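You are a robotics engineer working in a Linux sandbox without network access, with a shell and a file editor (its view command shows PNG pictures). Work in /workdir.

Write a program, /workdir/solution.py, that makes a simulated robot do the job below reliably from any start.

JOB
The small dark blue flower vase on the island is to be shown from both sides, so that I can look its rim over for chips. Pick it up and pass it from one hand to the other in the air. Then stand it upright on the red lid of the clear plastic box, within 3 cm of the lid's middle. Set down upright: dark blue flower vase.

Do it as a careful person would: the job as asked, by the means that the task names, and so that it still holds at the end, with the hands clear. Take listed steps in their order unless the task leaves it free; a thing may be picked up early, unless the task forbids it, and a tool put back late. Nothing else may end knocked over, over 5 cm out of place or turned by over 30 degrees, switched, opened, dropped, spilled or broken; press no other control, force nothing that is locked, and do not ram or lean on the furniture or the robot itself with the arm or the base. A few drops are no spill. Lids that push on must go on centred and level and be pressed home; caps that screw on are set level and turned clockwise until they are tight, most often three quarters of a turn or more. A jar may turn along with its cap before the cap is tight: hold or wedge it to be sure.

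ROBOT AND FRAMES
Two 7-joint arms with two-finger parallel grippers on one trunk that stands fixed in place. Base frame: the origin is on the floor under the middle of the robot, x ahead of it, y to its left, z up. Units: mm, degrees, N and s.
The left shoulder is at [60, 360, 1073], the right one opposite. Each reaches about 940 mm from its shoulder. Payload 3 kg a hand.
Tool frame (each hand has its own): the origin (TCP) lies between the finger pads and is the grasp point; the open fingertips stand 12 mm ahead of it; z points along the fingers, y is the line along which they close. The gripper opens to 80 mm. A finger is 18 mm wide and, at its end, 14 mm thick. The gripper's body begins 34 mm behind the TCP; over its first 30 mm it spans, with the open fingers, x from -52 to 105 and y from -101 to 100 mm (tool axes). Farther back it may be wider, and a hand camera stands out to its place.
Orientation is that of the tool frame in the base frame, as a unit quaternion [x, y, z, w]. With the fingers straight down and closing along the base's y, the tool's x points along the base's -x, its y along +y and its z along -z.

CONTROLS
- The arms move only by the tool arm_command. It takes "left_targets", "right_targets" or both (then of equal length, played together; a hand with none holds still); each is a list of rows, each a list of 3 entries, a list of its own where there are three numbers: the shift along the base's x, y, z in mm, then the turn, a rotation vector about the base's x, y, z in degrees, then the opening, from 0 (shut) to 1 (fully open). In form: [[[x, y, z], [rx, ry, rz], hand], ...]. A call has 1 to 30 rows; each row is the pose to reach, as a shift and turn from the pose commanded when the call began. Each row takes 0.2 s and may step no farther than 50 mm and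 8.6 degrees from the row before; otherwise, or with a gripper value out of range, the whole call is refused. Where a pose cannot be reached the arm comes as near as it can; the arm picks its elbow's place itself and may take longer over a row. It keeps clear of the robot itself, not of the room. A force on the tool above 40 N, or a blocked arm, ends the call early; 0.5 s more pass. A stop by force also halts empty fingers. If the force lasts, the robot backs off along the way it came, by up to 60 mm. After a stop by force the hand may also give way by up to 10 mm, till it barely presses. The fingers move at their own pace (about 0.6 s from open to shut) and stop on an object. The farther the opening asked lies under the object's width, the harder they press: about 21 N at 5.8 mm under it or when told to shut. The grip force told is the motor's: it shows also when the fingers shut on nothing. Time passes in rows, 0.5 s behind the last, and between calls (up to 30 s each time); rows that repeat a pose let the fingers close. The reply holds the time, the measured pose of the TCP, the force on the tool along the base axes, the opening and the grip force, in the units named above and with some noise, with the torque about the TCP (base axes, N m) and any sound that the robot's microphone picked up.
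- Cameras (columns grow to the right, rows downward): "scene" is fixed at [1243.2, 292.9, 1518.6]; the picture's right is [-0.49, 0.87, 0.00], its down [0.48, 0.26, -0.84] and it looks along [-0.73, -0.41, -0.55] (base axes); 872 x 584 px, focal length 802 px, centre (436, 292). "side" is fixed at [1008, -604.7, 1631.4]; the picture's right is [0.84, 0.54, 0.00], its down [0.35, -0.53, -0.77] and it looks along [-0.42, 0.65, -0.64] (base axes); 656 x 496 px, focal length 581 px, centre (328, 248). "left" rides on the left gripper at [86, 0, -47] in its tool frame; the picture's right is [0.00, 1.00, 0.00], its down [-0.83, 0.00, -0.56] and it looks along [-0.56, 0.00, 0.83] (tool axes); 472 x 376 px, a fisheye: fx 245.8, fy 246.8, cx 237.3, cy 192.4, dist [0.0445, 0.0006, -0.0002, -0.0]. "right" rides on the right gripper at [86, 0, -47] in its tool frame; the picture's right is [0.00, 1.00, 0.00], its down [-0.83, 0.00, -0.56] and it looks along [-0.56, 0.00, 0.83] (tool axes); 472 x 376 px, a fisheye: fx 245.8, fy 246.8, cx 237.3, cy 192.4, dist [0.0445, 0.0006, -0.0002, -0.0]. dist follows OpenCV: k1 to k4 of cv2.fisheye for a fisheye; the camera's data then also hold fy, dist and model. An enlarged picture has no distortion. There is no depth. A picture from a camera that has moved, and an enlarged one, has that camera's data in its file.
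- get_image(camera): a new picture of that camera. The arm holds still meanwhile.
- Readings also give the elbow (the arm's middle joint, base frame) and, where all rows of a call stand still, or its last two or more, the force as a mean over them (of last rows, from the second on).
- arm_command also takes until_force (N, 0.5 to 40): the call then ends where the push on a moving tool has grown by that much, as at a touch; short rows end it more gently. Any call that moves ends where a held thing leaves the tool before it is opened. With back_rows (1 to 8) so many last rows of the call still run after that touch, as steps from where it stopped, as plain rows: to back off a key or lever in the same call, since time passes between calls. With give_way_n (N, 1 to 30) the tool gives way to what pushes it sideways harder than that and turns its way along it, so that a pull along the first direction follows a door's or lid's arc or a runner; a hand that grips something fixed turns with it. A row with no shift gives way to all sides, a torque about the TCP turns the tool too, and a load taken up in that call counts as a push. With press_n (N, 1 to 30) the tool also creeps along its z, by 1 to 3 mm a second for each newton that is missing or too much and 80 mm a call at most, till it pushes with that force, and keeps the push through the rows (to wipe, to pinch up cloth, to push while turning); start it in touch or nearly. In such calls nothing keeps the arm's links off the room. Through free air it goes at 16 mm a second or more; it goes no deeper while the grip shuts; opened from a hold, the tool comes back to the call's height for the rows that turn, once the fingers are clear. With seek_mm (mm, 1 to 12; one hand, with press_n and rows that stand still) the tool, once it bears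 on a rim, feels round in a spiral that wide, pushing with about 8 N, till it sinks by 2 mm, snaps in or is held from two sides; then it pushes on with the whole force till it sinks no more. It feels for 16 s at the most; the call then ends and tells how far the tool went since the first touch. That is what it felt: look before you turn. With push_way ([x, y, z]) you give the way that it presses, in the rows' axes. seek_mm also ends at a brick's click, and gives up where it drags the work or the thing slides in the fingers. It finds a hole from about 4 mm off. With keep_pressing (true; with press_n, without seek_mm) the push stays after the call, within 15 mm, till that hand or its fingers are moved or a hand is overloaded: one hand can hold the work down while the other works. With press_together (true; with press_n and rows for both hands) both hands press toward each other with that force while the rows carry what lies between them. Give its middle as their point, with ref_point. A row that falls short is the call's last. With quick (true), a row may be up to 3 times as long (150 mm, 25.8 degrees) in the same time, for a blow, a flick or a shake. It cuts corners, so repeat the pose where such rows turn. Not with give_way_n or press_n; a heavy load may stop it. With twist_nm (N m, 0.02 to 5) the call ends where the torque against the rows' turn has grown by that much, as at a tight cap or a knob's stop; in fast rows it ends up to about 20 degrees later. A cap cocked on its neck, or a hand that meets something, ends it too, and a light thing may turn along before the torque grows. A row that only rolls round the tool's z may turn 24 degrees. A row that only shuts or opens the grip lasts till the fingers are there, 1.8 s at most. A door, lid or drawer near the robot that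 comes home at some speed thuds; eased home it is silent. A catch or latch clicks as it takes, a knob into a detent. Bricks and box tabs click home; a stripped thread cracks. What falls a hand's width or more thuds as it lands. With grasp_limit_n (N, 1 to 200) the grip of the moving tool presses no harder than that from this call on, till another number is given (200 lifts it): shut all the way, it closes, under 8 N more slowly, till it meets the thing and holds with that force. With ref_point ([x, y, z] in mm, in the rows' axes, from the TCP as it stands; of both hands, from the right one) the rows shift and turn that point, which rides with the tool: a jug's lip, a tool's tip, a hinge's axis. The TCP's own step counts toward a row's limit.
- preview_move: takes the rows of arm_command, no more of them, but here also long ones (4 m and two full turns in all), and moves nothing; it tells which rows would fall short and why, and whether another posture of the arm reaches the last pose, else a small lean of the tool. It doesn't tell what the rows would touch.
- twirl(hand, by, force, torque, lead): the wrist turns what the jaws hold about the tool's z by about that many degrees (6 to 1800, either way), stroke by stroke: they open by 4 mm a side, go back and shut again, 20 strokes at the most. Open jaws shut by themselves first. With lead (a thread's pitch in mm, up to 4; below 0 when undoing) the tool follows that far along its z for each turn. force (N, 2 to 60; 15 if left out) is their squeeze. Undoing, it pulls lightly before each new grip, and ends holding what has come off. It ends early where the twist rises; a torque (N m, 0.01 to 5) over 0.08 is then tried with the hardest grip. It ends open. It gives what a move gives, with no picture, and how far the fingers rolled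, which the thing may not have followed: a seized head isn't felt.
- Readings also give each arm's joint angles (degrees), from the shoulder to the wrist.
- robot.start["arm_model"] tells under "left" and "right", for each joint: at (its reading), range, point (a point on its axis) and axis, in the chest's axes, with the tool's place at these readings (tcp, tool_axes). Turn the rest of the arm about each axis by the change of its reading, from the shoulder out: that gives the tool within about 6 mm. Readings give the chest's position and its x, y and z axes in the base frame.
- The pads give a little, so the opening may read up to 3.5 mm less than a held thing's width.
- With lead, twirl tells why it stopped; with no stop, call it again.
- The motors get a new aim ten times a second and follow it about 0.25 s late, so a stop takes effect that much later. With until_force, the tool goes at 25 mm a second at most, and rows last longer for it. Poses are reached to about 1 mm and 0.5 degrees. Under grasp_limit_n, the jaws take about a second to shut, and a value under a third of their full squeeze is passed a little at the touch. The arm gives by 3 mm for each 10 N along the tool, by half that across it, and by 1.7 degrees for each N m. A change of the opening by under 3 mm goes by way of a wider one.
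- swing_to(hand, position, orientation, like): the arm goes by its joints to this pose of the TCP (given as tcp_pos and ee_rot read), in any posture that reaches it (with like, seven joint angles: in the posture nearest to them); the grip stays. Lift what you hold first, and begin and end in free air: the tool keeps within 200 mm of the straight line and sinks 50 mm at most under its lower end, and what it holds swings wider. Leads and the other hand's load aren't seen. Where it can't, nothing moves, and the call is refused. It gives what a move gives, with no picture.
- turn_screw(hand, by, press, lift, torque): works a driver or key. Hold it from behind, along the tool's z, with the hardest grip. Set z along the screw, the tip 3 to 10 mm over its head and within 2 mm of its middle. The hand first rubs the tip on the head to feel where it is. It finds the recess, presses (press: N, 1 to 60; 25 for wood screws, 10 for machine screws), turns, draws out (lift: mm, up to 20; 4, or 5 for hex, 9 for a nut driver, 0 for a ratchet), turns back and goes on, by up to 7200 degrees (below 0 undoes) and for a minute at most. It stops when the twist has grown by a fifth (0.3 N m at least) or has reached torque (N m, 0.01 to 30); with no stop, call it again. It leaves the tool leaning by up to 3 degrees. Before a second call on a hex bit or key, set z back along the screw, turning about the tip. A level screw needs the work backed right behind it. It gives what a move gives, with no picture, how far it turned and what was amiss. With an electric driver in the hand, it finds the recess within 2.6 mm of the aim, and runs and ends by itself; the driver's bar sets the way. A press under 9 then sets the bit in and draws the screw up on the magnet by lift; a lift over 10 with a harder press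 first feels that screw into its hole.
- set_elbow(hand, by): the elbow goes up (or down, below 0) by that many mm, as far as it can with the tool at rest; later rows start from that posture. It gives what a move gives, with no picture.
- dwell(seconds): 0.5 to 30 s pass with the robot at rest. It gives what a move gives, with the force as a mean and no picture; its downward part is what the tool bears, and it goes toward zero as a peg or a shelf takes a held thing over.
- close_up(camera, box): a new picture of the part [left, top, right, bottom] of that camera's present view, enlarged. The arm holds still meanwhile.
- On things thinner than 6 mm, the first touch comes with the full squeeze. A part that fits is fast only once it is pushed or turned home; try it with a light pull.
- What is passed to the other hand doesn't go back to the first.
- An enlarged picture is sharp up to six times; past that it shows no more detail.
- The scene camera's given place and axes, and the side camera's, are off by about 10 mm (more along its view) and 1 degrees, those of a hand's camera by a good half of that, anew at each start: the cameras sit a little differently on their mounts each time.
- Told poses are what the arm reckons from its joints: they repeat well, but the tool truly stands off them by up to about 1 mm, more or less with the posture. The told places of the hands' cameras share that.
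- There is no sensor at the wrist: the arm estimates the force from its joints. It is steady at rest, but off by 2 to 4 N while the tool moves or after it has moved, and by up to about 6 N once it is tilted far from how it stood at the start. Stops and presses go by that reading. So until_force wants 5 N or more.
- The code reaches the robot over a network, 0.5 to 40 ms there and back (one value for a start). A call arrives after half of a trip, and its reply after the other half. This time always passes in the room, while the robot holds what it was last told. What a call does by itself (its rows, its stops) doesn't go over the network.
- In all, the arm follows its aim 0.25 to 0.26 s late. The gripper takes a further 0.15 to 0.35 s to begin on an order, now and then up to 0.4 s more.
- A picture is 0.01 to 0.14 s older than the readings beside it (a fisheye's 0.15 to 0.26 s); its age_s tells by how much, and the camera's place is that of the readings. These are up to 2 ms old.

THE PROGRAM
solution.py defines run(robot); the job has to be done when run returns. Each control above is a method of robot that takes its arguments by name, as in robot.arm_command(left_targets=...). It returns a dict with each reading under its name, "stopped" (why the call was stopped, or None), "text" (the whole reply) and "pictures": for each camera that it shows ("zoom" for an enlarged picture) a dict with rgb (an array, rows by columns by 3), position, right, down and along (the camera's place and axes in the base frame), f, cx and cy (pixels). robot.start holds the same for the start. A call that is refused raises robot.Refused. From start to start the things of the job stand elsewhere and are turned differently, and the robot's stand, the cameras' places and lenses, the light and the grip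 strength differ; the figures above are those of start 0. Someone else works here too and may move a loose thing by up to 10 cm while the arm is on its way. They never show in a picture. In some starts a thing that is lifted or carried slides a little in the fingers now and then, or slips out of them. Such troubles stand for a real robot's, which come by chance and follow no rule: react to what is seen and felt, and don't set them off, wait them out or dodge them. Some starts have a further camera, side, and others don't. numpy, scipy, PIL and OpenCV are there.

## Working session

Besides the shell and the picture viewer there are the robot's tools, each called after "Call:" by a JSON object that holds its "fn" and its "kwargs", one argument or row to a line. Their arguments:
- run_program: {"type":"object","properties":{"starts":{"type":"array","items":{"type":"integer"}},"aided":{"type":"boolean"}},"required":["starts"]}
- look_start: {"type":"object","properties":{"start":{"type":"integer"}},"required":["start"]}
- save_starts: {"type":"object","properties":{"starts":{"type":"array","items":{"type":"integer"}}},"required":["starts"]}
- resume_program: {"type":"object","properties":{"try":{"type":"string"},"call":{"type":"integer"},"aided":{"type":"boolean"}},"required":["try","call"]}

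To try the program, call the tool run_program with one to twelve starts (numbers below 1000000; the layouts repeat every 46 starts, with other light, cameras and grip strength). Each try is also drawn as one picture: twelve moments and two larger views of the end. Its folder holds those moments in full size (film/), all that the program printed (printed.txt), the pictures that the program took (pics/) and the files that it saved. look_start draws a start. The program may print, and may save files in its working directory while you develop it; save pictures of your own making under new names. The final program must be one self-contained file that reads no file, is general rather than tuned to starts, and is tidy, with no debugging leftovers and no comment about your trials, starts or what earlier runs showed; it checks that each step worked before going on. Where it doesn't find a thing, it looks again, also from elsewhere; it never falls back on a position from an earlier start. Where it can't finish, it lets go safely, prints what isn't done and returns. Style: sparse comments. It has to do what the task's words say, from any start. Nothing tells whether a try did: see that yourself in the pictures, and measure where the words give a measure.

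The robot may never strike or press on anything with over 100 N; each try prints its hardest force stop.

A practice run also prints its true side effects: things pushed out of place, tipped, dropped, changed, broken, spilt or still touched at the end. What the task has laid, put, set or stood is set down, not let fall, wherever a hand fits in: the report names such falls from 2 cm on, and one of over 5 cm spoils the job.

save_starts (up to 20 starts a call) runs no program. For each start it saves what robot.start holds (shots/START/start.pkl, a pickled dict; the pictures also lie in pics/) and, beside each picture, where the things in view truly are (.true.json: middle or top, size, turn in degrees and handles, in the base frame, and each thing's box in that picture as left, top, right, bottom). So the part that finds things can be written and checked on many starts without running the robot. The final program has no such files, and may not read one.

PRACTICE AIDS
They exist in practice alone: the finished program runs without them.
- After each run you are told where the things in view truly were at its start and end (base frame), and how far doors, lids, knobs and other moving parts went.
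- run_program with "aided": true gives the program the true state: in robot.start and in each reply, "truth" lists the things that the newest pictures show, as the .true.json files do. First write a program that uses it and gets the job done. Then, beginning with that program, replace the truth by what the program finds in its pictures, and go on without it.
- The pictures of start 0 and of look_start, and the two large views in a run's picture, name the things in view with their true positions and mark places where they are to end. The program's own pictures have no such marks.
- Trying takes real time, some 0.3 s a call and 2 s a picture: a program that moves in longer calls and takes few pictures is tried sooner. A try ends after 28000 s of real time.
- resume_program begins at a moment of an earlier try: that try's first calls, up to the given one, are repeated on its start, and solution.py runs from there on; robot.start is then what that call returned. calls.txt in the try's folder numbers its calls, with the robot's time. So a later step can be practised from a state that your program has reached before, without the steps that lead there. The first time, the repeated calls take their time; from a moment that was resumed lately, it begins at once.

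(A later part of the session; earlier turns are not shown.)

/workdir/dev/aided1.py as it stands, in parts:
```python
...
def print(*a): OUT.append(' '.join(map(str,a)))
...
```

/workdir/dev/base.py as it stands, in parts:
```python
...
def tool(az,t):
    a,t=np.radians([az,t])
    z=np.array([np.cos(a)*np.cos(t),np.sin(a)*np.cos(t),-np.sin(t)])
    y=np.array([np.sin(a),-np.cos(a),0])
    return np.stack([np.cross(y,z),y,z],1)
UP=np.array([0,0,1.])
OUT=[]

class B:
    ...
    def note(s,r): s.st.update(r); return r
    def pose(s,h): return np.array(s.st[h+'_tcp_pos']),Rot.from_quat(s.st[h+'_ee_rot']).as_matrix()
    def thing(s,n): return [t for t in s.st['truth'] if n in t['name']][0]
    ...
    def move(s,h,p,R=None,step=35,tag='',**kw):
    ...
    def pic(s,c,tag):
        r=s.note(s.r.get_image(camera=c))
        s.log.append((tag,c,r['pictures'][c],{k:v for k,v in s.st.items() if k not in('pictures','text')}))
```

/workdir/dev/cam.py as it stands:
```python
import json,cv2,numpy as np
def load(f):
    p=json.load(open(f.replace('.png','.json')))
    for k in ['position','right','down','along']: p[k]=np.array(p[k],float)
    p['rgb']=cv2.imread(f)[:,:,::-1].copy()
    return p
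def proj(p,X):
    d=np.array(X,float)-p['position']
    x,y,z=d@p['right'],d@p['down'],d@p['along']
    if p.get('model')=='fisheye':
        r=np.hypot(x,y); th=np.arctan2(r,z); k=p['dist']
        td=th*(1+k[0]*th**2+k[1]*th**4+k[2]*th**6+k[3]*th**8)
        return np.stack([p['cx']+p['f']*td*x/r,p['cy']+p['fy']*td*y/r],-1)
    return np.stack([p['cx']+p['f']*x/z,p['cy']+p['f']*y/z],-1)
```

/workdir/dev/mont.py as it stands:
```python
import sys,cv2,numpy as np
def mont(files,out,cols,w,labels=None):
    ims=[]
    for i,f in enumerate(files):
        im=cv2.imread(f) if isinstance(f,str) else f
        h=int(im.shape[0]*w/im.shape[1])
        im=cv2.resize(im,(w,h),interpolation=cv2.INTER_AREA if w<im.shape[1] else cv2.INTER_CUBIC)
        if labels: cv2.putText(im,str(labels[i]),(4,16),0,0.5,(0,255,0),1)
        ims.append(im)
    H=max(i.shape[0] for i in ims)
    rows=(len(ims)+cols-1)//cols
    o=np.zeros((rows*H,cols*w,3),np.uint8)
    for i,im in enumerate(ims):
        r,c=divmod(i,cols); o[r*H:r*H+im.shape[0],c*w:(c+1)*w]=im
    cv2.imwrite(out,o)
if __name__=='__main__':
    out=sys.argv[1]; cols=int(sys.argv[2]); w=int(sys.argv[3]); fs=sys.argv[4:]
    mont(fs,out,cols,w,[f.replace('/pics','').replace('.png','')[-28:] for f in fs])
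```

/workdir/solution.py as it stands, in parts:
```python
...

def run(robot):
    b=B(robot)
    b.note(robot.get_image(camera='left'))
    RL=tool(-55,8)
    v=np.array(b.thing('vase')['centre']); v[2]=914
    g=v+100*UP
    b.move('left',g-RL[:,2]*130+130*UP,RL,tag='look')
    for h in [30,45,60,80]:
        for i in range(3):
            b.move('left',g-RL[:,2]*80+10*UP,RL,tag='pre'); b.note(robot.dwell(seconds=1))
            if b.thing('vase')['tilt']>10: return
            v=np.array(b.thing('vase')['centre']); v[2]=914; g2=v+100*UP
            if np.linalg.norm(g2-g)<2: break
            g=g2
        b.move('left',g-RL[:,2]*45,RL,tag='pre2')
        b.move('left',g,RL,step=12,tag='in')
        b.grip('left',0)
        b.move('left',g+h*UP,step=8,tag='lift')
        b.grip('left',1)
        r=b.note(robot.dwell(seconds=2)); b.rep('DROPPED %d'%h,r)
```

Call:
{"fn": "run_program", "kwargs": {
  "starts": [9,14,22],
  "aided": true
}}

```text
start 9: the program ran to its end; ended at 59 s after 36 calls; force stops 0; side effects: bud vase tipped; bud vase was dropped, not set down; picture: runs/008_start9/film.png
truly, at the start (base frame, mm): dark blue bud vase middle [760.0, 102.0, 972.0], turned -90.0 degrees; lid middle [720.0, -148.0, 973.0], turned -90.0 degrees; food box middle [720.0, -148.0, 944.0], turned -90.0 degrees
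truly, at the end (base frame, mm): dark blue bud vase middle [758.0, 183.0, 939.0], turned -36.0 degrees; lid middle [720.0, -148.0, 973.0], turned -90.0 degrees; food box middle [720.0, -148.0, 944.0], turned -90.0 degrees; glass paperweight middle [950.0, -28.0, 954.0], turned -90.0 degrees; island utensil drawer middle [804.0, 170.0, 755.0], slid to 0.0 (shut 0.0, open 360.0)
truly, parts that move: island utensil drawer slides from 0 (shut) to 360 (open) mm: 0 at the start, 0 to 0 on the way, 0 at the end
7.6], 79.9, -0.2)
grip t 26.1 vase ([676.0, 104.0, 972.0], 0) stop None ([677.0, 103.3, 1013.6], 27.7, 1.0) ([474.1, -252.9, 1287.6], 79.9, -0.1)
lift left err 0.4 0.2 t 27.8 vase ([677.0, 105.0, 1017.0], 0) stop None ([677.2, 104.2, 1058.7], 27.7, -2.0) ([474.2, -252.9, 1287.6], 79.9, -0.1)
grip t 29.3 vase ([677.0, 105.0, 972.0], 0) stop None ([677.3, 104.2, 1058.8], 79.9, -0.4) ([474.1, -252.9, 1287.6], 79.9, -0.1)
DROPPED 45 t 31.8 vase ([677.0, 105.0, 972.0], 0) stop None ([677.3, 104.2, 1058.7], 79.9, -0.6) ([474.1, -252.9, 1287.6], 79.9, -0.1)
pre left err 0.5 0.4 t 33.0 vase ([677.0, 105.0, 972.0], 0) stop None ([631.9, 168.9, 1035.5], 79.9, 0.6) ([474.3, -253.0, 1287.6], 79.9, 0.0)
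pre2 left err 0.6 0.1 t 35.4 vase ([677.0, 105.0, 972.0], 0) stop None ([651.0, 140.7, 1019.9], 79.9, 1.4) ([473.8, -252.8, 1287.7], 79.9, 0.3)
in left err 0.4 0.2 t 36.7 vase ([677.0, 105.0, 972.0], 0) stop None ([676.6, 103.9, 1013.9], 79.9, -0.1) ([474.0, -252.8, 1287.7], 79.9, -0.1)
grip t 38.6 vase ([676.0, 105.0, 972.0], 0) stop None ([676.6, 103.9, 1013.9], 27.7, 0.0) ([474.1, -252.9, 1287.6], 79.9, 0.2)
lift left err 0.2 0.1 t 40.8 vase ([677.0, 105.0, 1032.0], 0) stop None ([677.1, 104.2, 1074.1], 27.7, -2.5) ([474.2, -252.9, 1287.6], 79.9, -0.3)
grip t 42.5 vase ([677.0, 105.0, 972.0], 0) stop None ([677.1, 104.1, 1074.0], 79.9, -1.3) ([474.1, -252.9, 1287.6], 79.9, -0.5)
DROPPED 60 t 45.0 vase ([677.0, 105.0, 972.0], 0) stop None ([677.1, 104.1, 1074.0], 79.9, -1.0) ([474.1, -252.9, 1287.6], 79.9, -0.7)
pre left err 0.1 0.1 t 46.1 vase ([677.0, 105.0, 972.0], 0) stop None ([631.5, 168.8, 1035.2], 79.9, 0.0) ([474.2, -252.9, 1287.6], 79.9, -1.0)
pre2 left err 0.7 0.2 t 48.6 vase ([677.0, 105.0, 972.0], 0) stop None ([650.8, 140.8, 1020.2], 79.9, 0.3) ([473.9, -252.8, 1287.7], 79.9, -1.2)
in left err 0.6 0.1 t 49.9 vase ([677.0, 105.0, 972.0], 0) stop None ([677.2, 103.6, 1014.4], 79.9, 0.1) ([473.9, -252.7, 1287.7], 79.9, -1.0)
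grip t 51.6 vase ([677.0, 105.0, 972.0], 0) stop None ([677.2, 103.7, 1014.4], 28.1, 0.8) ([474.0, -252.7, 1287.6], 79.9, -0.8)
lift left err 0.5 0.2 t 54.2 vase ([677.0, 105.0, 1051.0], 0) stop None ([677.2, 104.1, 1093.5], 28.1, -1.4) ([474.2, -252.7, 1287.6], 79.9, -0.9)
grip t 56.1 vase ([758.0, 183.0, 939.0], 100) stop None ([677.2, 104.0, 1093.5], 79.9, -0.2) ([474.0, -252.7, 1287.6], 79.9, -0.4)
DROPPED 80 t 58.6 vase ([758.0, 183.0, 939.0], 100) stop None ([677.2, 104.0, 1093.5], 79.9, 0.0) ([474.0, -252.7, 1287.6], 79.9, -0.3)

start 14: the program ran to its end; ended at 59 s after 36 calls; force stops 0; side effects: bud vase tipped; bud vase was dropped, not set down; picture: runs/008_start14/film.png
truly, at the start (base frame, mm): dark blue bud vase middle [760.0, 125.0, 972.0], turned -90.0 degrees; lid middle [720.0, -125.0, 973.0], turned -90.0 degrees; food box middle [720.0, -125.0, 944.0], turned -90.0 degrees
truly, at the end (base frame, mm): dark blue bud vase middle [784.0, 230.0, 939.0], turned 9.0 degrees; lid middle [720.0, -125.0, 973.0], turned -90.0 degrees; glass paperweight middle [950.0, -5.0, 954.0], turned -90.0 degrees; food box middle [720.0, -125.0, 944.0], turned -90.0 degrees; island utensil drawer middle [804.0, 170.0, 755.0], slid to 0.0 (shut 0.0, open 360.0)
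truly, parts that move: island utensil drawer slides from 0 (shut) to 360 (open) mm: 0 at the start, 0 to 0 on the way, 0 at the end
stop stopped in row 6 (left hand): the held thing left the tool; the comman ([759.8, 125.3, 1059.1], 0.0, -1.2) ([485.5, -256.3, 1249.5], 80.1, -1.1)
grip t 27.6 vase ([758.0, 124.0, 972.0], 0) stop None ([759.8, 125.3, 1059.1], 79.7, -1.0) ([485.5, -256.3, 1249.5], 80.1, -1.9)
DROPPED 45 t 30.1 vase ([758.0, 124.0, 972.0], 0) stop None ([759.8, 125.3, 1059.1], 79.7, -1.1) ([485.5, -256.3, 1249.5], 80.1, -1.6)
pre left err 0.8 0.3 t 31.2 vase ([758.0, 124.0, 972.0], 0) stop None ([714.8, 189.3, 1034.6], 79.7, 0.1) ([485.6, -256.4, 1249.4], 80.1, 1.0)
pre left err 0.9 0.3 t 33.5 vase ([758.0, 124.0, 972.0], 0) stop None ([712.7, 189.6, 1035.6], 79.7, -0.1) ([485.6, -256.3, 1249.4], 80.1, -0.5)
pre2 left err 0.7 0.3 t 35.9 vase ([758.0, 124.0, 972.0], 0) stop None ([732.5, 160.5, 1021.0], 79.7, 0.2) ([485.3, -256.4, 1249.6], 80.1, 0.6)
in left err 0.5 0.5 t 37.3 vase ([758.0, 124.0, 972.0], 0) stop None ([757.7, 123.7, 1013.8], 79.7, 0.7) ([485.4, -256.3, 1249.5], 80.1, -0.3)
grip t 39.2 vase ([758.0, 124.0, 972.0], 0) stop None ([757.7, 123.7, 1013.7], 27.9, 0.8) ([485.5, -256.3, 1249.5], 80.1, -0.1)
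lift left err 0.6 0.1 t 41.3 vase ([758.0, 125.0, 1031.0], 0) stop None ([757.8, 124.4, 1073.6], 27.9, -2.5) ([485.6, -256.3, 1249.4], 80.1, 0.3)
grip t 43.0 vase ([758.0, 125.0, 972.0], 0) stop None ([757.8, 124.3, 1074.1], 79.6, -1.3) ([485.5, -256.3, 1249.5], 80.1, -0.6)
DROPPED 60 t 45.6 vase ([758.0, 125.0, 972.0], 0) stop None ([757.9, 124.3, 1074.0], 79.6, -1.3) ([485.5, -256.4, 1249.5], 80.1, -0.6)
pre left err 0.7 0.4 t 46.7 vase ([758.0, 125.0, 972.0], 0) stop None ([712.4, 188.3, 1035.5], 79.6, -0.8) ([485.6, -256.3, 1249.4], 80.1, 0.9)
pre2 left err 0.3 0.3 t 49.1 vase ([758.0, 125.0, 972.0], 0) stop None ([732.5, 160.8, 1020.1], 79.6, -0.2) ([485.2, -256.3, 1249.6], 80.1, 0.0)
in left err 0.6 0.3 t 50.5 vase ([758.0, 125.0, 972.0], 0) stop None ([757.8, 124.5, 1013.8], 79.6, 0.3) ([485.3, -256.2, 1249.5], 80.1, -0.3)
grip t 52.0 vase ([758.0, 125.0, 972.0], 0) stop None ([758.4, 124.4, 1013.3], 27.9, -0.2) ([485.5, -256.3, 1249.4], 80.1, 0.2)
lift left err 0.4 0.2 t 54.7 vase ([758.0, 126.0, 1057.0], 1) stop None ([757.9, 124.2, 1094.3], 26.9, -2.9) ([485.6, -256.3, 1249.4], 80.1, 0.1)
grip t 56.6 vase ([784.0, 230.0, 939.0], 100) stop None ([757.9, 124.2, 1094.4], 79.7, -1.4) ([485.5, -256.3, 1249.4], 80.1, -0.2)
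DROPPED 80 t 59.2 vase ([784.0, 230.0, 939.0], 100) stop None ([757.9, 124.2, 1094.4], 79.7, -1.3) ([485.5, -256.3, 1249.4], 80.1, 0.2)

start 22: the program ran to its end; ended at 48 s after 30 calls; force stops 0; side effects: bud vase tipped; picture: runs/008_start22/film.png
truly, at the start (base frame, mm): dark blue bud vase middle [760.0, 118.0, 972.0], turned -90.0 degrees; lid middle [720.0, -132.0, 973.0], turned -90.0 degrees; food box middle [720.0, -132.0, 944.0], turned -90.0 degrees
truly, at the end (base frame, mm): dark blue bud vase middle [663.0, 116.0, 939.0], turned -91.0 degrees; lid middle [720.0, -132.0, 973.0], turned -90.0 degrees; island utensil drawer middle [804.0, 170.0, 755.0], slid to 0.0 (shut 0.0, open 360.0); glass paperweight middle [950.0, -12.0, 954.0], turned -90.0 degrees; food box middle [720.0, -132.0, 944.0], turned -90.0 degrees
truly, parts that move: island utensil drawer slides from 0 (shut) to 360 (open) mm: 0 at the start, 0 to 0 on the way, 0 at the end
0, 0.9)
grip t 14.2 vase ([761.0, 119.0, 972.0], 0) stop None ([760.4, 118.5, 1044.4], 79.6, -4.8) ([610.9, -228.0, 1236.3], 80.0, 1.5)
DROPPED 30 t 16.7 vase ([761.0, 119.0, 972.0], 0) stop None ([760.4, 118.5, 1044.5], 79.6, -4.8) ([610.9, -228.0, 1236.3], 80.0, 1.2)
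pre left err 0.5 0.3 t 17.8 vase ([761.0, 119.0, 972.0], 0) stop None ([714.2, 182.6, 1035.2], 79.6, -4.0) ([610.9, -228.0, 1236.3], 80.0, 1.5)
pre2 left err 0.7 0.4 t 20.3 vase ([761.0, 119.0, 972.0], 0) stop None ([735.1, 154.7, 1020.5], 79.6, -3.9) ([610.5, -227.9, 1236.4], 80.0, 2.8)
in left err 0.6 0.4 t 21.6 vase ([761.0, 119.0, 972.0], 0) stop None ([759.5, 117.6, 1014.1], 79.6, -4.9) ([610.7, -227.8, 1236.4], 80.0, 3.3)
grip t 23.6 vase ([761.0, 118.0, 972.0], 1) stop None ([759.5, 117.7, 1013.7], 27.7, -4.6) ([610.8, -227.9, 1236.3], 80.0, 3.1)
lift left err 0.6 0.1 t 25.3 vase ([761.0, 118.0, 1017.0], 1) stop None ([760.3, 117.5, 1058.8], 27.7, -6.1) ([610.9, -227.9, 1236.3], 80.0, 2.7)
grip t 27.2 vase ([763.0, 126.0, 973.0], 4) stop None ([760.0, 118.1, 1059.3], 79.6, -4.1) ([610.8, -227.9, 1236.3], 80.0, 2.8)
DROPPED 45 t 29.8 vase ([761.0, 122.0, 972.0], 0) stop None ([760.0, 118.1, 1059.2], 79.6, -4.0) ([610.8, -227.9, 1236.3], 80.0, 2.9)
pre left err 0.4 0.2 t 30.9 vase ([761.0, 122.0, 972.0], 0) stop None ([714.7, 182.7, 1035.4], 79.6, -4.6) ([611.0, -228.1, 1236.2], 80.0, 3.0)
pre left err 0.7 0.3 t 33.1 vase ([761.0, 122.0, 972.0], 0) stop None ([715.4, 187.0, 1034.5], 79.6, -4.0) ([610.8, -228.0, 1236.3], 80.0, 2.1)
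pre2 left err 1.0 0.3 t 35.6 vase ([761.0, 122.0, 972.0], 0) stop None ([735.5, 158.1, 1021.2], 79.6, -4.1) ([610.7, -228.0, 1236.4], 80.0, 1.3)
in left err 0.7 0.4 t 37.0 vase ([761.0, 122.0, 972.0], 0) stop None ([760.8, 122.3, 1013.4], 79.6, -4.9) ([610.8, -228.0, 1236.3], 80.0, 1.4)
grip t 38.9 vase ([761.0, 122.0, 972.0], 0) stop None ([760.8, 122.4, 1013.4], 27.7, -5.0) ([610.9, -228.0, 1236.2], 80.0, 1.2)
lift left err 0.5 0.1 t 41.0 vase ([762.0, 122.0, 1032.0], 0) stop None ([761.5, 122.1, 1074.0], 27.7, -6.4) ([611.0, -228.0, 1236.2], 80.0, 0.9)
grip t 42.5 vase ([663.0, 116.0, 939.0], 100) stop None ([761.5, 122.1, 1074.2], 80.0, -4.9) ([610.9, -228.0, 1236.2], 80.0, 0.6)
DROPPED 60 t 45.1 vase ([663.0, 116.0, 939.0], 100) stop None ([761.5, 122.1, 1074.1], 80.0, -4.7) ([610.9, -228.0, 1236.2], 80.0, 1.0)
pre left err 1.0 0.4 t 46.2 vase ([663.0, 116.0, 939.0], 100) stop None ([714.9, 186.6, 1035.8], 80.0, -4.2) ([610.9, -228.0, 1236.2], 80.0, 1.2)
```

```bash
cd /workdir; cat > dev/fing.py <<'E'
import sys,pickle; sys.path.insert(0,'dev')
from cam import *
from mont import mont
from scipy.spatial.transform import Rotation as Rot
outs=[]
for s,h in [(3,'left'),(8,'right')]:
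    d=pickle.load(open(f'shots/{s}/start.pkl','rb'))
    p=d['pictures'][h]; R=Rot.from_quat(d[h+'_ee_rot']).as_matrix(); t=np.array(d[h+'_tcp_pos'])
    print((p['position']-t)@R, p['along']@R, p['f'],p['cx'],p['cy'])
    K=10
    y,z=np.meshgrid(np.arange(-80,80,1/K),np.arange(25,-45,-1/K))
    X=np.stack([9+0*y,y,z],-1)@R.T+t
    u=proj(p,X).astype(np.float32)
    im=cv2.remap(p['rgb'][:,:,::-1],u[...,0],u[...,1],cv2.INTER_CUBIC)
    im=(255*(im/255.)**0.7).astype(np.uint8)
    for a in range(-80,80,10):
        for b in range(20,-45,-10):
            cv2.circle(im,((a+80)*K,(25-b)*K),2,(0,255,0) if a and b else (0,0,255),-1)
    outs.append(im)
mont(outs,'dev/m1.png',1,1600)
import glob
for s in range(30):
    d=pickle.load(open(f'shots/{s}/start.pkl','rb'))
    print(s,[(d['pictures'][h]['f'],d['pictures'][h]['cx'],d['pictures'][h]['cy'],d['pictures'][h]['rgb'].shape[:2],d['pictures'][h].get('model')) for h in ['left','right']], ((d['pictures']['left']['position']-d['left_tcp_pos'])@Rot.from_quat(d['left_ee_rot']).as_matrix()).round()) if s<8 else None
E
python3 dev/fing.py
```

```text
[ 85.2   0.7 -47.8] [-5.623e-01  4.000e-04  8.269e-01] 245.8 237.3 192.4
[ 8.64056542e+01  7.29056542e-02 -4.72729057e+01] [-5.62349947e-01  6.73650053e-04  8.26826350e-01] 245.8 237.3 192.4
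0 [(245.8, 237.3, 192.4, (376, 472), 'fisheye'), (245.8, 237.3, 192.4, (376, 472), 'fisheye')] [ 85.  -1. -47.]
1 [(245.8, 237.3, 192.4, (376, 472), 'fisheye'), (245.8, 237.3, 192.4, (376, 472), 'fisheye')] [ 85.   1. -46.]
2 [(245.8, 237.3, 192.4, (376, 472), 'fisheye'), (245.8, 237.3, 192.4, (376, 472), 'fisheye')] [ 85.   0. -48.]
3 [(245.8, 237.3, 192.4, (376, 472), 'fisheye'), (245.8, 237.3, 192.4, (376, 472), 'fisheye')] [ 85.   1. -48.]
4 [(245.8, 237.3, 192.4, (376, 472), 'fisheye'), (245.8, 237.3, 192.4, (376, 472), 'fisheye')] [ 85.   1. -47.]
5 [(245.8, 237.3, 192.4, (376, 472), 'fisheye'), (245.8, 237.3, 192.4, (376, 472), 'fisheye')] [ 86.   1. -48.]
6 [(245.8, 237.3, 192.4, (376, 472), 'fisheye'), (245.8, 237.3, 192.4, (376, 472), 'fisheye')] [ 86.   1. -48.]
7 [(245.8, 237.3, 192.4, (376, 472), 'fisheye'), (245.8, 237.3, 192.4, (376, 472), 'fisheye')] [ 85.   1. -47.]
```

View /workdir/dev/m1.png

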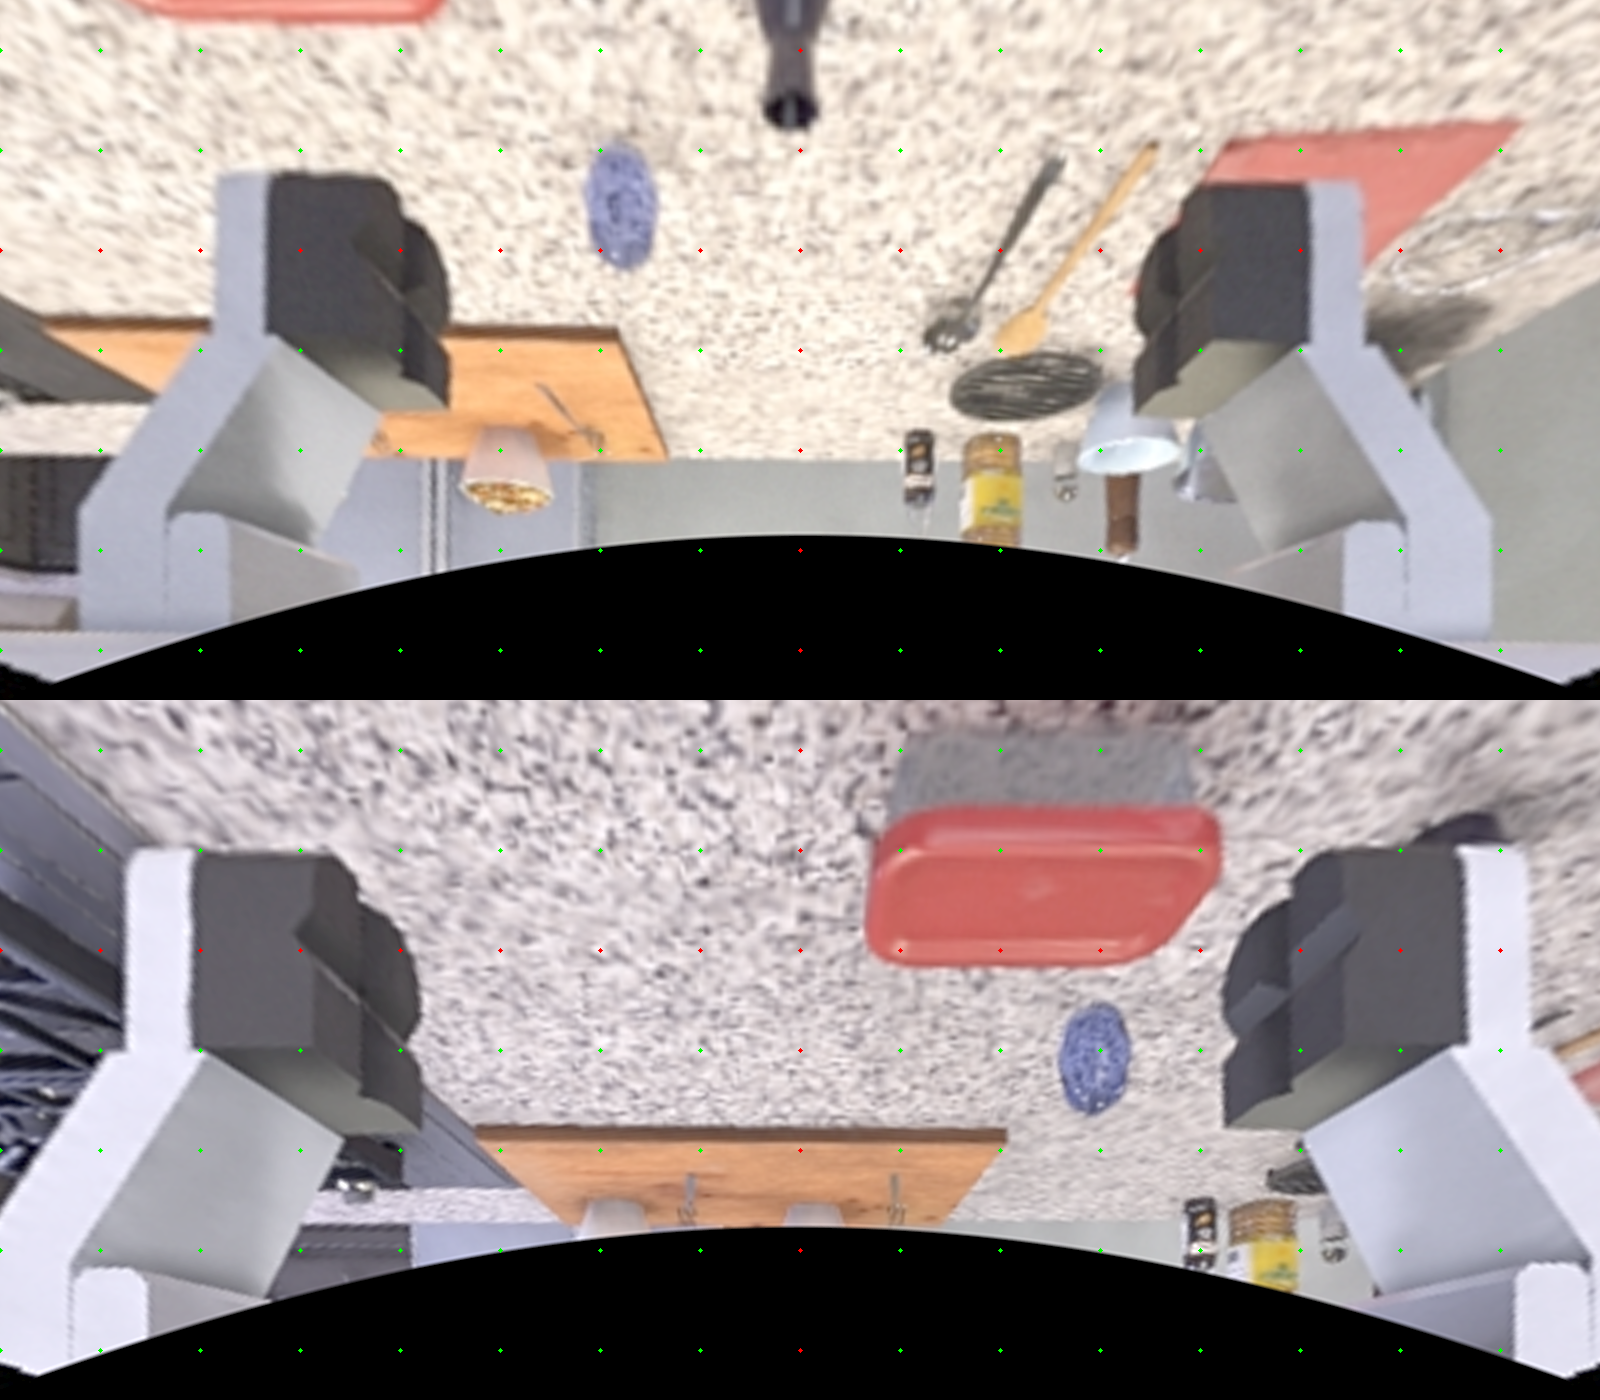

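```bash
cd /workdir; python3 - <<'E'
s=open('/workdir/dev/base.py').read()
s=s.replace("        r=s.note(s.r.get_image(camera=c))","        s.r.dwell(seconds=0.5); r=s.note(s.r.get_image(camera=c))")
open('/workdir/dev/base.py','w').write(s)
s=s.replace("UP=np.array([0,0,1.])","UP=np.array([0,0,1.])\ndef print(*a): pass")
s+='''
def run(robot):
    b=B(robot)
    for h in ['left','right']:
        b.log.append(('start',h,robot.start['pictures'][h],{k:v for k,v in b.st.items() if k not in('pictures','text')}))
    for h,sg in [('left',1),('right',-1)]:
        b.move(h,b.pose(h)[0]+[0,80*sg,0]); b.pic(h,'shift')
    for h,sg in [('left',1),('right',-1)]:
        v=np.array(b.thing('vase')['centre']); v[2]=914
        R=tool(-55*sg,8); g=v+100*UP
        if h=='right' and np.hypot(v[0]-60,v[1]+360)>900: break
        b.move(h,g-R[:,2]*130+130*UP,R); b.pic(h,'look')
        b.move(h,g-R[:,2]*100+30*UP,R); b.note(robot.dwell(seconds=2)); b.pic(h,'pre')
        v=np.array(b.thing('vase')['centre']); v[2]=914; g=v+100*UP
        b.move(h,g-R[:,2]*60,R); b.pic(h,'pre2')
        b.move(h,g-R[:,2]*20,R,step=15); b.pic(h,'in')
        b.move(h,g-R[:,2]*80,R)
        R2=tool(-70*sg,45)
        b.move(h,g-R2[:,2]*70+20*UP,R2); b.pic(h,'top')
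        b.move(h,g-R2[:,2]*200+[-100,150*sg,60],R2)
    pickle.dump(b.log,open('log.pkl','wb'))
'''
open('/workdir/solution.py','w').write(s)
E
```

```text
(no output)
```

Call:
{"fn": "run_program", "kwargs": {
  "starts": [2,4,6,8,11,12,17,18,24,26,28,29],
  "aided": true
}}

```text
start 2: the program ran to its end; ended at 25 s after 24 calls; force stops 0; side effects: none; picture: runs/009_start2/film.png
truly, at the start (base frame, mm): dark blue bud vase middle [860.0, -10.0, 972.0], turned -90.0 degrees; lid middle [820.0, -260.0, 973.0], turned -90.0 degrees
truly, at the end (base frame, mm): dark blue bud vase middle [932.0, -7.0, 972.0], turned -82.0 degrees; lid middle [820.0, -260.0, 973.0], turned -90.0 degrees
truly, parts that move: island utensil drawer slides from 0 (shut) to 360 (open) mm: 0 at the start, 0 to 0 on the way, 0 at the end; island spoon drawer slides from 0 (shut) to 360 (open) mm: 0 at the start, 0 to 0 on the way, 0 at the end

start 4: the program ran to its end; ended at 45 s after 42 calls; force stops 0; side effects: none; picture: runs/009_start4/film.png
truly, at the start (base frame, mm): dark blue bud vase middle [813.0, 100.0, 972.0], turned -90.0 degrees; lid middle [773.0, -150.0, 973.0], turned -90.0 degrees
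truly, at the end (base frame, mm): dark blue bud vase middle [813.0, 100.0, 972.0], turned -90.0 degrees; lid middle [773.0, -150.0, 973.0], turned -90.0 degrees; food box middle [773.0, -150.0, 944.0], turned -90.0 degrees
truly, parts that move: island utensil drawer slides from 0 (shut) to 360 (open) mm: 0 at the start, 0 to 0 on the way, 0 at the end

start 6: the program ran to its end; ended at 26 s after 24 calls; force stops 0; side effects: none; picture: runs/009_start6/film.png
truly, at the start (base frame, mm): dark blue bud vase middle [810.0, 184.0, 972.0], turned -90.0 degrees; lid middle [770.0, -66.0, 973.0], turned -90.0 degrees
truly, at the end (base frame, mm): dark blue bud vase middle [810.0, 184.0, 972.0], turned -90.0 degrees; lid middle [770.0, -66.0, 973.0], turned -90.0 degrees
truly, parts that move: island utensil drawer slides from 0 (shut) to 360 (open) mm: 0 at the start, 0 to 0 on the way, 0 at the end

start 8: the program ran to its end; ended at 24 s after 24 calls; force stops 0; side effects: none; picture: runs/009_start8/film.png
truly, at the start (base frame, mm): dark blue bud vase middle [860.0, 175.0, 972.0], turned -90.0 degrees; lid middle [820.0, -75.0, 973.0], turned -90.0 degrees; food box middle [820.0, -75.0, 944.0], turned -90.0 degrees
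truly, at the end (base frame, mm): dark blue bud vase middle [860.0, 175.0, 972.0], turned -90.0 degrees; lid middle [820.0, -75.0, 973.0], turned -90.0 degrees
truly, parts that move: island utensil drawer slides from 0 (shut) to 360 (open) mm: 0 at the start, 0 to 0 on the way, 0 at the end

start 11: the program ran to its end; ended at 45 s after 42 calls; force stops 0; side effects: none; picture: runs/009_start11/film.png
truly, at the start (base frame, mm): dark blue bud vase middle [762.0, 50.0, 972.0], turned -90.0 degrees; lid middle [722.0, -200.0, 973.0], turned -90.0 degrees; food box middle [722.0, -200.0, 944.0], turned -90.0 degrees; vent key middle [731.0, -602.0, 920.0], slid to -0.0 (shut 0.0, open 2.0)
truly, at the end (base frame, mm): dark blue bud vase middle [762.0, 50.0, 972.0], turned -90.0 degrees; lid middle [722.0, -200.0, 973.0], turned -90.0 degrees; food box middle [722.0, -200.0, 944.0], turned -90.0 degrees
truly, parts that move: vent key slides from 0 (shut) to 2 (open) mm: -0 at the start, -0 to -0 on the way, -0 at the end; island utensil drawer slides from 0 (shut) to 360 (open) mm: 0 at the start, 0 to 0 on the way, 0 at the end

start 12: the program ran to its end; ended at 25 s after 24 calls; force stops 0; side effects: none; picture: runs/009_start12/film.png
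truly, at the start (base frame, mm): dark blue bud vase middle [860.0, 164.0, 972.0], turned -90.0 degrees; lid middle [820.0, -86.0, 973.0], turned -90.0 degrees
truly, at the end (base frame, mm): dark blue bud vase middle [860.0, 164.0, 972.0], turned -90.0 degrees; lid middle [820.0, -86.0, 973.0], turned -90.0 degrees
truly, parts that move: island utensil drawer slides from 0 (shut) to 360 (open) mm: 0 at the start, 0 to 0 on the way, 0 at the end

start 17: the program ran to its end; ended at 44 s after 42 calls; force stops 0; side effects: none; picture: runs/009_start17/film.png
truly, at the start (base frame, mm): dark blue bud vase middle [717.0, 50.0, 972.0], turned -90.0 degrees; lid middle [677.0, -200.0, 973.0], turned -90.0 degrees; food box middle [677.0, -200.0, 944.0], turned -90.0 degrees
truly, at the end (base frame, mm): dark blue bud vase middle [717.0, 50.0, 972.0], turned -90.0 degrees; lid middle [677.0, -200.0, 973.0], turned -90.0 degrees; food box middle [677.0, -200.0, 944.0], turned -90.0 degrees
truly, parts that move: island utensil drawer slides from 0 (shut) to 360 (open) mm: 0 at the start, 0 to 0 on the way, 0 at the end

start 18: the program ran to its end; ended at 45 s after 42 calls; force stops 0; side effects: none; picture: runs/009_start18/film.png
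truly, at the start (base frame, mm): dark blue bud vase middle [810.0, 34.0, 972.0], turned -90.0 degrees; lid middle [770.0, -216.0, 973.0], turned -90.0 degrees; food box middle [770.0, -216.0, 944.0], turned -90.0 degrees
truly, at the end (base frame, mm): dark blue bud vase middle [810.0, 34.0, 972.0], turned -90.0 degrees; lid middle [770.0, -216.0, 973.0], turned -90.0 degrees; food box middle [770.0, -216.0, 944.0], turned -90.0 degrees; vent key middle [731.0, -552.0, 920.0], slid to -0.0 (shut 0.0, open 2.0)
truly, parts that move: vent key slides from 0 (shut) to 2 (open) mm: -0 at the start, -0 to -0 on the way, -0 at the end; island utensil drawer slides from 0 (shut) to 360 (open) mm: 0 at the start, 0 to 0 on the way, 0 at the end; island spoon drawer slides from 0 (shut) to 360 (open) mm: 0 at the start, 0 to 0 on the way, 0 at the end

start 24: the program ran to its end; ended at 45 s after 42 calls; force stops 0; side effects: none; picture: runs/009_start24/film.png
truly, at the start (base frame, mm): dark blue bud vase middle [810.0, 4.0, 972.0], turned -90.0 degrees; lid middle [770.0, -246.0, 973.0], turned -90.0 degrees; food box middle [770.0, -246.0, 944.0], turned -90.0 degrees
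truly, at the end (base frame, mm): dark blue bud vase middle [810.0, 4.0, 972.0], turned -90.0 degrees; lid middle [770.0, -246.0, 973.0], turned -90.0 degrees; food box middle [770.0, -246.0, 944.0], turned -90.0 degrees; vent key middle [731.0, -602.0, 920.0], slid to -0.0 (shut 0.0, open 2.0)
truly, parts that move: island utensil drawer slides from 0 (shut) to 360 (open) mm: 0 at the start, 0 to 0 on the way, 0 at the end; island spoon drawer slides from 0 (shut) to 360 (open) mm: 0 at the start, 0 to 0 on the way, 0 at the end; vent key slides from 0 (shut) to 2 (open) mm: -0 at the start, -0 to -0 on the way, -0 at the end

start 26: the program ran to its end; ended at 46 s after 42 calls; force stops 0; side effects: none; picture: runs/009_start26/film.png
truly, at the start (base frame, mm): dark blue bud vase middle [810.0, 69.0, 972.0], turned -90.0 degrees; lid middle [770.0, -181.0, 973.0], turned -90.0 degrees; food box middle [770.0, -181.0, 944.0], turned -90.0 degrees; vent key middle [731.0, -552.0, 920.0], slid to -0.0 (shut 0.0, open 2.0)
truly, at the end (base frame, mm): dark blue bud vase middle [754.0, 46.0, 972.0], turned -81.0 degrees; lid middle [770.0, -181.0, 973.0], turned -90.0 degrees; food box middle [770.0, -181.0, 944.0], turned -90.0 degrees
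truly, parts that move: vent key slides from 0 (shut) to 2 (open) mm: -0 at the start, -0 to -0 on the way, -0 at the end; island utensil drawer slides from 0 (shut) to 360 (open) mm: 0 at the start, 0 to 0 on the way, 0 at the end; island spoon drawer slides from 0 (shut) to 360 (open) mm: 0 at the start, 0 to 0 on the way, 0 at the end

start 28: the program ran to its end; ended at 46 s after 42 calls; force stops 0; side effects: none; picture: runs/009_start28/film.png
truly, at the start (base frame, mm): dark blue bud vase middle [750.0, 150.0, 972.0], turned -90.0 degrees; lid middle [710.0, -100.0, 973.0], turned -90.0 degrees; food box middle [710.0, -100.0, 944.0], turned -90.0 degrees; vent key middle [731.0, -502.0, 920.0], slid to -0.0 (shut 0.0, open 2.0)
truly, at the end (base frame, mm): dark blue bud vase middle [750.0, 150.0, 972.0], turned -90.0 degrees; lid middle [710.0, -100.0, 973.0], turned -90.0 degrees; food box middle [710.0, -100.0, 944.0], turned -90.0 degrees
truly, parts that move: vent key slides from 0 (shut) to 2 (open) mm: -0 at the start, -0 to -0 on the way, -0 at the end; island utensil drawer slides from 0 (shut) to 360 (open) mm: 0 at the start, 0 to 0 on the way, 0 at the end

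start 29: the program ran to its end; ended at 46 s after 42 calls; force stops 0; side effects: none; picture: runs/009_start29/film.png
truly, at the start (base frame, mm): dark blue bud vase middle [810.0, 55.0, 972.0], turned -90.0 degrees; lid middle [770.0, -195.0, 973.0], turned -90.0 degrees; food box middle [770.0, -195.0, 944.0], turned -90.0 degrees; vent key middle [731.0, -552.0, 920.0], slid to -0.0 (shut 0.0, open 2.0)
truly, at the end (base frame, mm): dark blue bud vase middle [810.0, 55.0, 972.0], turned -90.0 degrees; lid middle [770.0, -195.0, 973.0], turned -90.0 degrees; food box middle [770.0, -195.0, 944.0], turned -90.0 degrees; vent key middle [731.0, -552.0, 920.0], slid to -0.0 (shut 0.0, open 2.0)
truly, parts that move: vent key slides from 0 (shut) to 2 (open) mm: -0 at the start, -0 to -0 on the way, -0 at the end; island utensil drawer slides from 0 (shut) to 360 (open) mm: 0 at the start, 0 to 0 on the way, 0 at the end; island spoon drawer slides from 0 (shut) to 360 (open) mm: 0 at the start, 0 to 0 on the way, 0 at the end
```

```bash
cd /workdir; cat > dev/vis.py <<'E'
import cv2, numpy as np
from scipy.spatial.transform import Rotation as Rot
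UP=np.array([0,0,1.])
def unit(v): return v/np.linalg.norm(v,axis=-1,keepdims=True)
def rot(v): return Rot.from_rotvec(v).as_matrix()
class View:
    def __init__(s,pic,mount=np.zeros(6)):
        s.pic=pic
        axes=np.stack([pic['right'],pic['down'],pic['along']],1)
        s.pos=pic['position']+axes@mount[:3]; s.R=axes@rot(mount[3:])
        s.rgb=pic['rgb'].astype(np.float32)
        s.f=np.array([pic['f'],pic.get('fy',pic['f'])]); s.c=np.array([pic['cx'],pic['cy']])
        s.dist=pic['dist'] if pic.get('model')=='fisheye' else None
    def project(s,X):
        d=(X-s.pos)@s.R
        r=np.hypot(d[...,0],d[...,1])+1e-9; a=np.arctan2(r,d[...,2])
        if s.dist is None: a=np.tan(np.minimum(a,1.5))
        else: a=a*np.polyval([*s.dist[::-1],1],a*a)
        return s.c+s.f*d[...,:2]*(a/r)[...,None]+OFF
    def sample(s,img,X):
        uv=s.project(X).astype(np.float32); sh=uv.shape[:-1]
        uv=uv.reshape(-1,sh[-1],2)
        o=cv2.remap(img,uv,None,cv2.INTER_LINEAR,borderValue=(np.nan,)*3)
        return o.reshape(sh+img.shape[2:])
OFF=0
def ring(r,z,n=40):
    a=np.arange(n)*2*np.pi/n
    return np.stack([r*np.cos(a),r*np.sin(a),z+0*a],1)
def vase_parts(prof):
    k=int(np.argmin([r for z,r in prof]))
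    return [np.vstack([ring(r,z) for z,r in p]) for p in (prof[:k+1],prof[k:])]
def hull(flat):
    return cv2.convexHull(flat.astype(np.float32),returnPoints=False).ravel()
def within(flat,poly,margin):
    e=unit(np.roll(poly,-1,0)-poly); d=flat[:,None]-poly
    return (e[:,0]*d[...,1]-e[:,1]*d[...,0]).min(1)>-margin
def outline(eye,parts,step=2.0,covers=()):
    c=np.vstack(parts).mean(0)-eye; far=np.linalg.norm(c); w=c/far
    u=unit(np.cross(w,np.eye(3)[np.argmin(abs(w))])); B=np.stack([u,np.cross(w,u),w],1)
    def flat(X):
        d=(X-eye)@B; return d[:,:2]*far/np.maximum(d[:,2:],1)
    hs=[p[hull(flat(p))] for p in parts]
    P,N=[],[]
    for i,h in enumerate(hs):
        h2=np.vstack([h,h[:1]]); L=np.r_[0,np.cumsum(np.linalg.norm(np.diff(flat(h2),axis=0),axis=1))]
        t=np.arange(step/2,L[-1],step); k=np.searchsorted(L,t)-1
        X=h2[k]+(h2[k+1]-h2[k])*((t-L[k])/(L[k+1]-L[k]))[:,None]
        n=unit(np.cross(h2[k+1]-h2[k],X-eye))
        keep=np.ones(len(X),bool)
        for o in hs[:i]+hs[i+1:]: keep&=~within(flat(X),flat(o),0.2)
        for o in covers: keep&=~within(flat(X),flat(o)[hull(flat(o))],3)
        P.append(X[keep]); N.append(n[keep])
    return np.vstack(P),np.vstack(N)
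def edges(view,img,X,N,reach,floor=10):
    px=np.linalg.norm(X.mean(0)-view.pos)/view.f[0]
    step=max(reach/12,px/2); k=max(2,int(round(max(2*px,reach/2,1.5)/step))); n=int(np.ceil(reach/step))
    s=np.arange(-n-k,n+k+1)*step
    prof=view.sample(img,X[:,None]+s[None,:,None]*N[:,None])
    ok=np.isfinite(prof).all(1); prof=np.nan_to_num(prof)
    w=np.exp(-0.5*(np.arange(1,k+1)/(0.6*k))**2); w/=w.sum()
    win=np.lib.stride_tricks.sliding_window_view(prof,2*k+1,1)
    out,inn=win[...,k+1:]@w,win[...,:k]@w[::-1]
    g=(out-inn)/(out+inn+floor).mean(1,keepdims=True)
    s=s[k:-k]
    score=np.maximum(g,0)*np.exp(-0.5*(s/reach)**2)
    j=np.clip(score.argmax(1),1,2*n-1); i=np.arange(len(X))
    a,b,c=g[i,j-1],g[i,j],g[i,j+1]
    sub=np.clip((a-c)/np.minimum(2*(a+c-2*b),-1e-6),-1,1)
    return s[j]+sub*step,np.maximum(b,0)*ok,ok,px
E
cat > dev/cal0.py <<'E'
import sys,pickle,glob; sys.path.insert(0,'dev')
from vis import *
import vis
from mont import mont
from scipy.optimize import least_squares
def truth(st,n): 
    t=[t for t in st['truth'] if n in t['name']]
    return t[0] if t else None
prof=[(0,22),(30,30),(85,12.5),(115,15)]
def mountfit(views,prof):
    parts=vase_parts(prof); m=np.zeros(6)
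    for reach in [16,16,12,8,6,4,3,2,2]:
        A,b=[],[]
        for pic,base in views:
            v=View(pic,m); X,N=outline(v.pos,[p+base for p in parts])
            s,g,ok,px=edges(v,v.rgb[...,0],X,N,reach)
            w=np.minimum(g/0.3,1)/np.sqrt(1+(s/(reach/3))**2)/max(px,.5)
            A.append(-np.hstack([N@v.R,np.cross(X-v.pos,N)@v.R])*w[:,None]); b.append(s*w)
        pr=np.array([1/8]*3+[1/0.01]*3)*3
        m+=np.linalg.lstsq(np.vstack(A+[np.diag(pr)]),np.concatenate(b+[-pr*m]),rcond=None)[0]
    return m
if __name__=='__main__':
  out=[];M={}
  for f in sorted(glob.glob('runs/009_*/log.pkl')):
    log=pickle.load(open(f,'rb'))
    for h in ['left','right']:
        vs=[]
        for tag,c,pic,st in log:
            t=truth(st,'vase')
            if c==h and t and tag in('look','pre','pre2','in','top'): vs.append((pic,np.array([*t['centre'][:2],914])))
        if len(vs)<4: continue
        m=mountfit(vs,prof); M[f,h]=m
        print(f,h,m[:3].round(1),np.degrees(m[3:]).round(2))
        if len(out)<15:
          for pic,base in vs:
            v=View(pic,m); X,N=outline(v.pos,[p+base for p in vase_parts(prof)])
            u=v.project(X); K=3
            im=cv2.resize(pic['rgb'][:,:,::-1],None,fx=K,fy=K,interpolation=cv2.INTER_CUBIC)
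            im=(255*(im/255.)**0.7).astype(np.uint8)
            for q in (u+.5)*K-.5: cv2.circle(im,(int(round(q[0])),int(round(q[1]))),1,(0,255,0),-1)
            c=(u.mean(0)*K).astype(int); im=cv2.copyMakeBorder(im,300,300,300,300,0)
            out.append(im[c[1]+50:c[1]+550,c[0]+120:c[0]+480])
  mont(out[:15],'dev/m1.png',5,360)
  pickle.dump(M,open('dev/M0.pkl','wb'))
E
python3 dev/cal0.py
```

```text
runs/009_start11/log.pkl left [ 5.3 -3.8 13.8] [-0.36 -0.04 -0.1 ]
runs/009_start11/log.pkl right [ 1.4 -7.4 -7.5] [-0.1   0.23 -0.17]
runs/009_start12/log.pkl left [ 4.6 -4.7 -2.1] [-0.18  0.37 -0.06]
runs/009_start17/log.pkl left [ 3.5 -6.1  5.2] [-0.05  0.09 -0.26]
runs/009_start17/log.pkl right [ 4.1  5.4 -9. ] [0.34 0.42 0.1 ]
runs/009_start18/log.pkl left [-2.9  5.2  8.7] [-0.42 -0.05  0.12]
runs/009_start18/log.pkl right [ 3.1 -6.9  5.1] [0.03 0.03 0.03]
runs/009_start2/log.pkl left [4.7 0.  0.4] [-0.03  0.14  0.21]
runs/009_start24/log.pkl left [-1.7 -5.  -5.4] [-0.06  0.18  0.01]
runs/009_start24/log.pkl right [ 5.5 -3.7  0.1] [0.1  0.16 0.17]
runs/009_start26/log.pkl left [-3.6 -1.2  1.5] [ 0.11 -0.    0.3 ]
runs/009_start26/log.pkl right [ 1.2  2.3 11.4] [ 0.21  0.17 -0.05]
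runs/009_start28/log.pkl left [ 5.  -2.   1.2] [-0.09 -0.07  0.1 ]
runs/009_start28/log.pkl right [  4.5   2.  -12.6] [-0.42  0.28 -0.16]
runs/009_start29/log.pkl left [ 3.3 -4.4 -0.8] [ 0.13  0.44 -0.22]
runs/009_start29/log.pkl right [-4.3 -5.6 -7.3] [-0.23  0.2  -0.05]
runs/009_start4/log.pkl left [3.8 1.  5.7] [-0.28  0.97 -0.2 ]
runs/009_start4/log.pkl right [-6.4  0.1 -8.2] [-0.43  0.25 -0.09]
runs/009_start6/log.pkl left [0.8 0.8 8.4] [-0.44 -0.1   0.1 ]
runs/009_start8/log.pkl left [-3.1 -1.6 -4.3] [-0.09 -0.09 -0.07]
```

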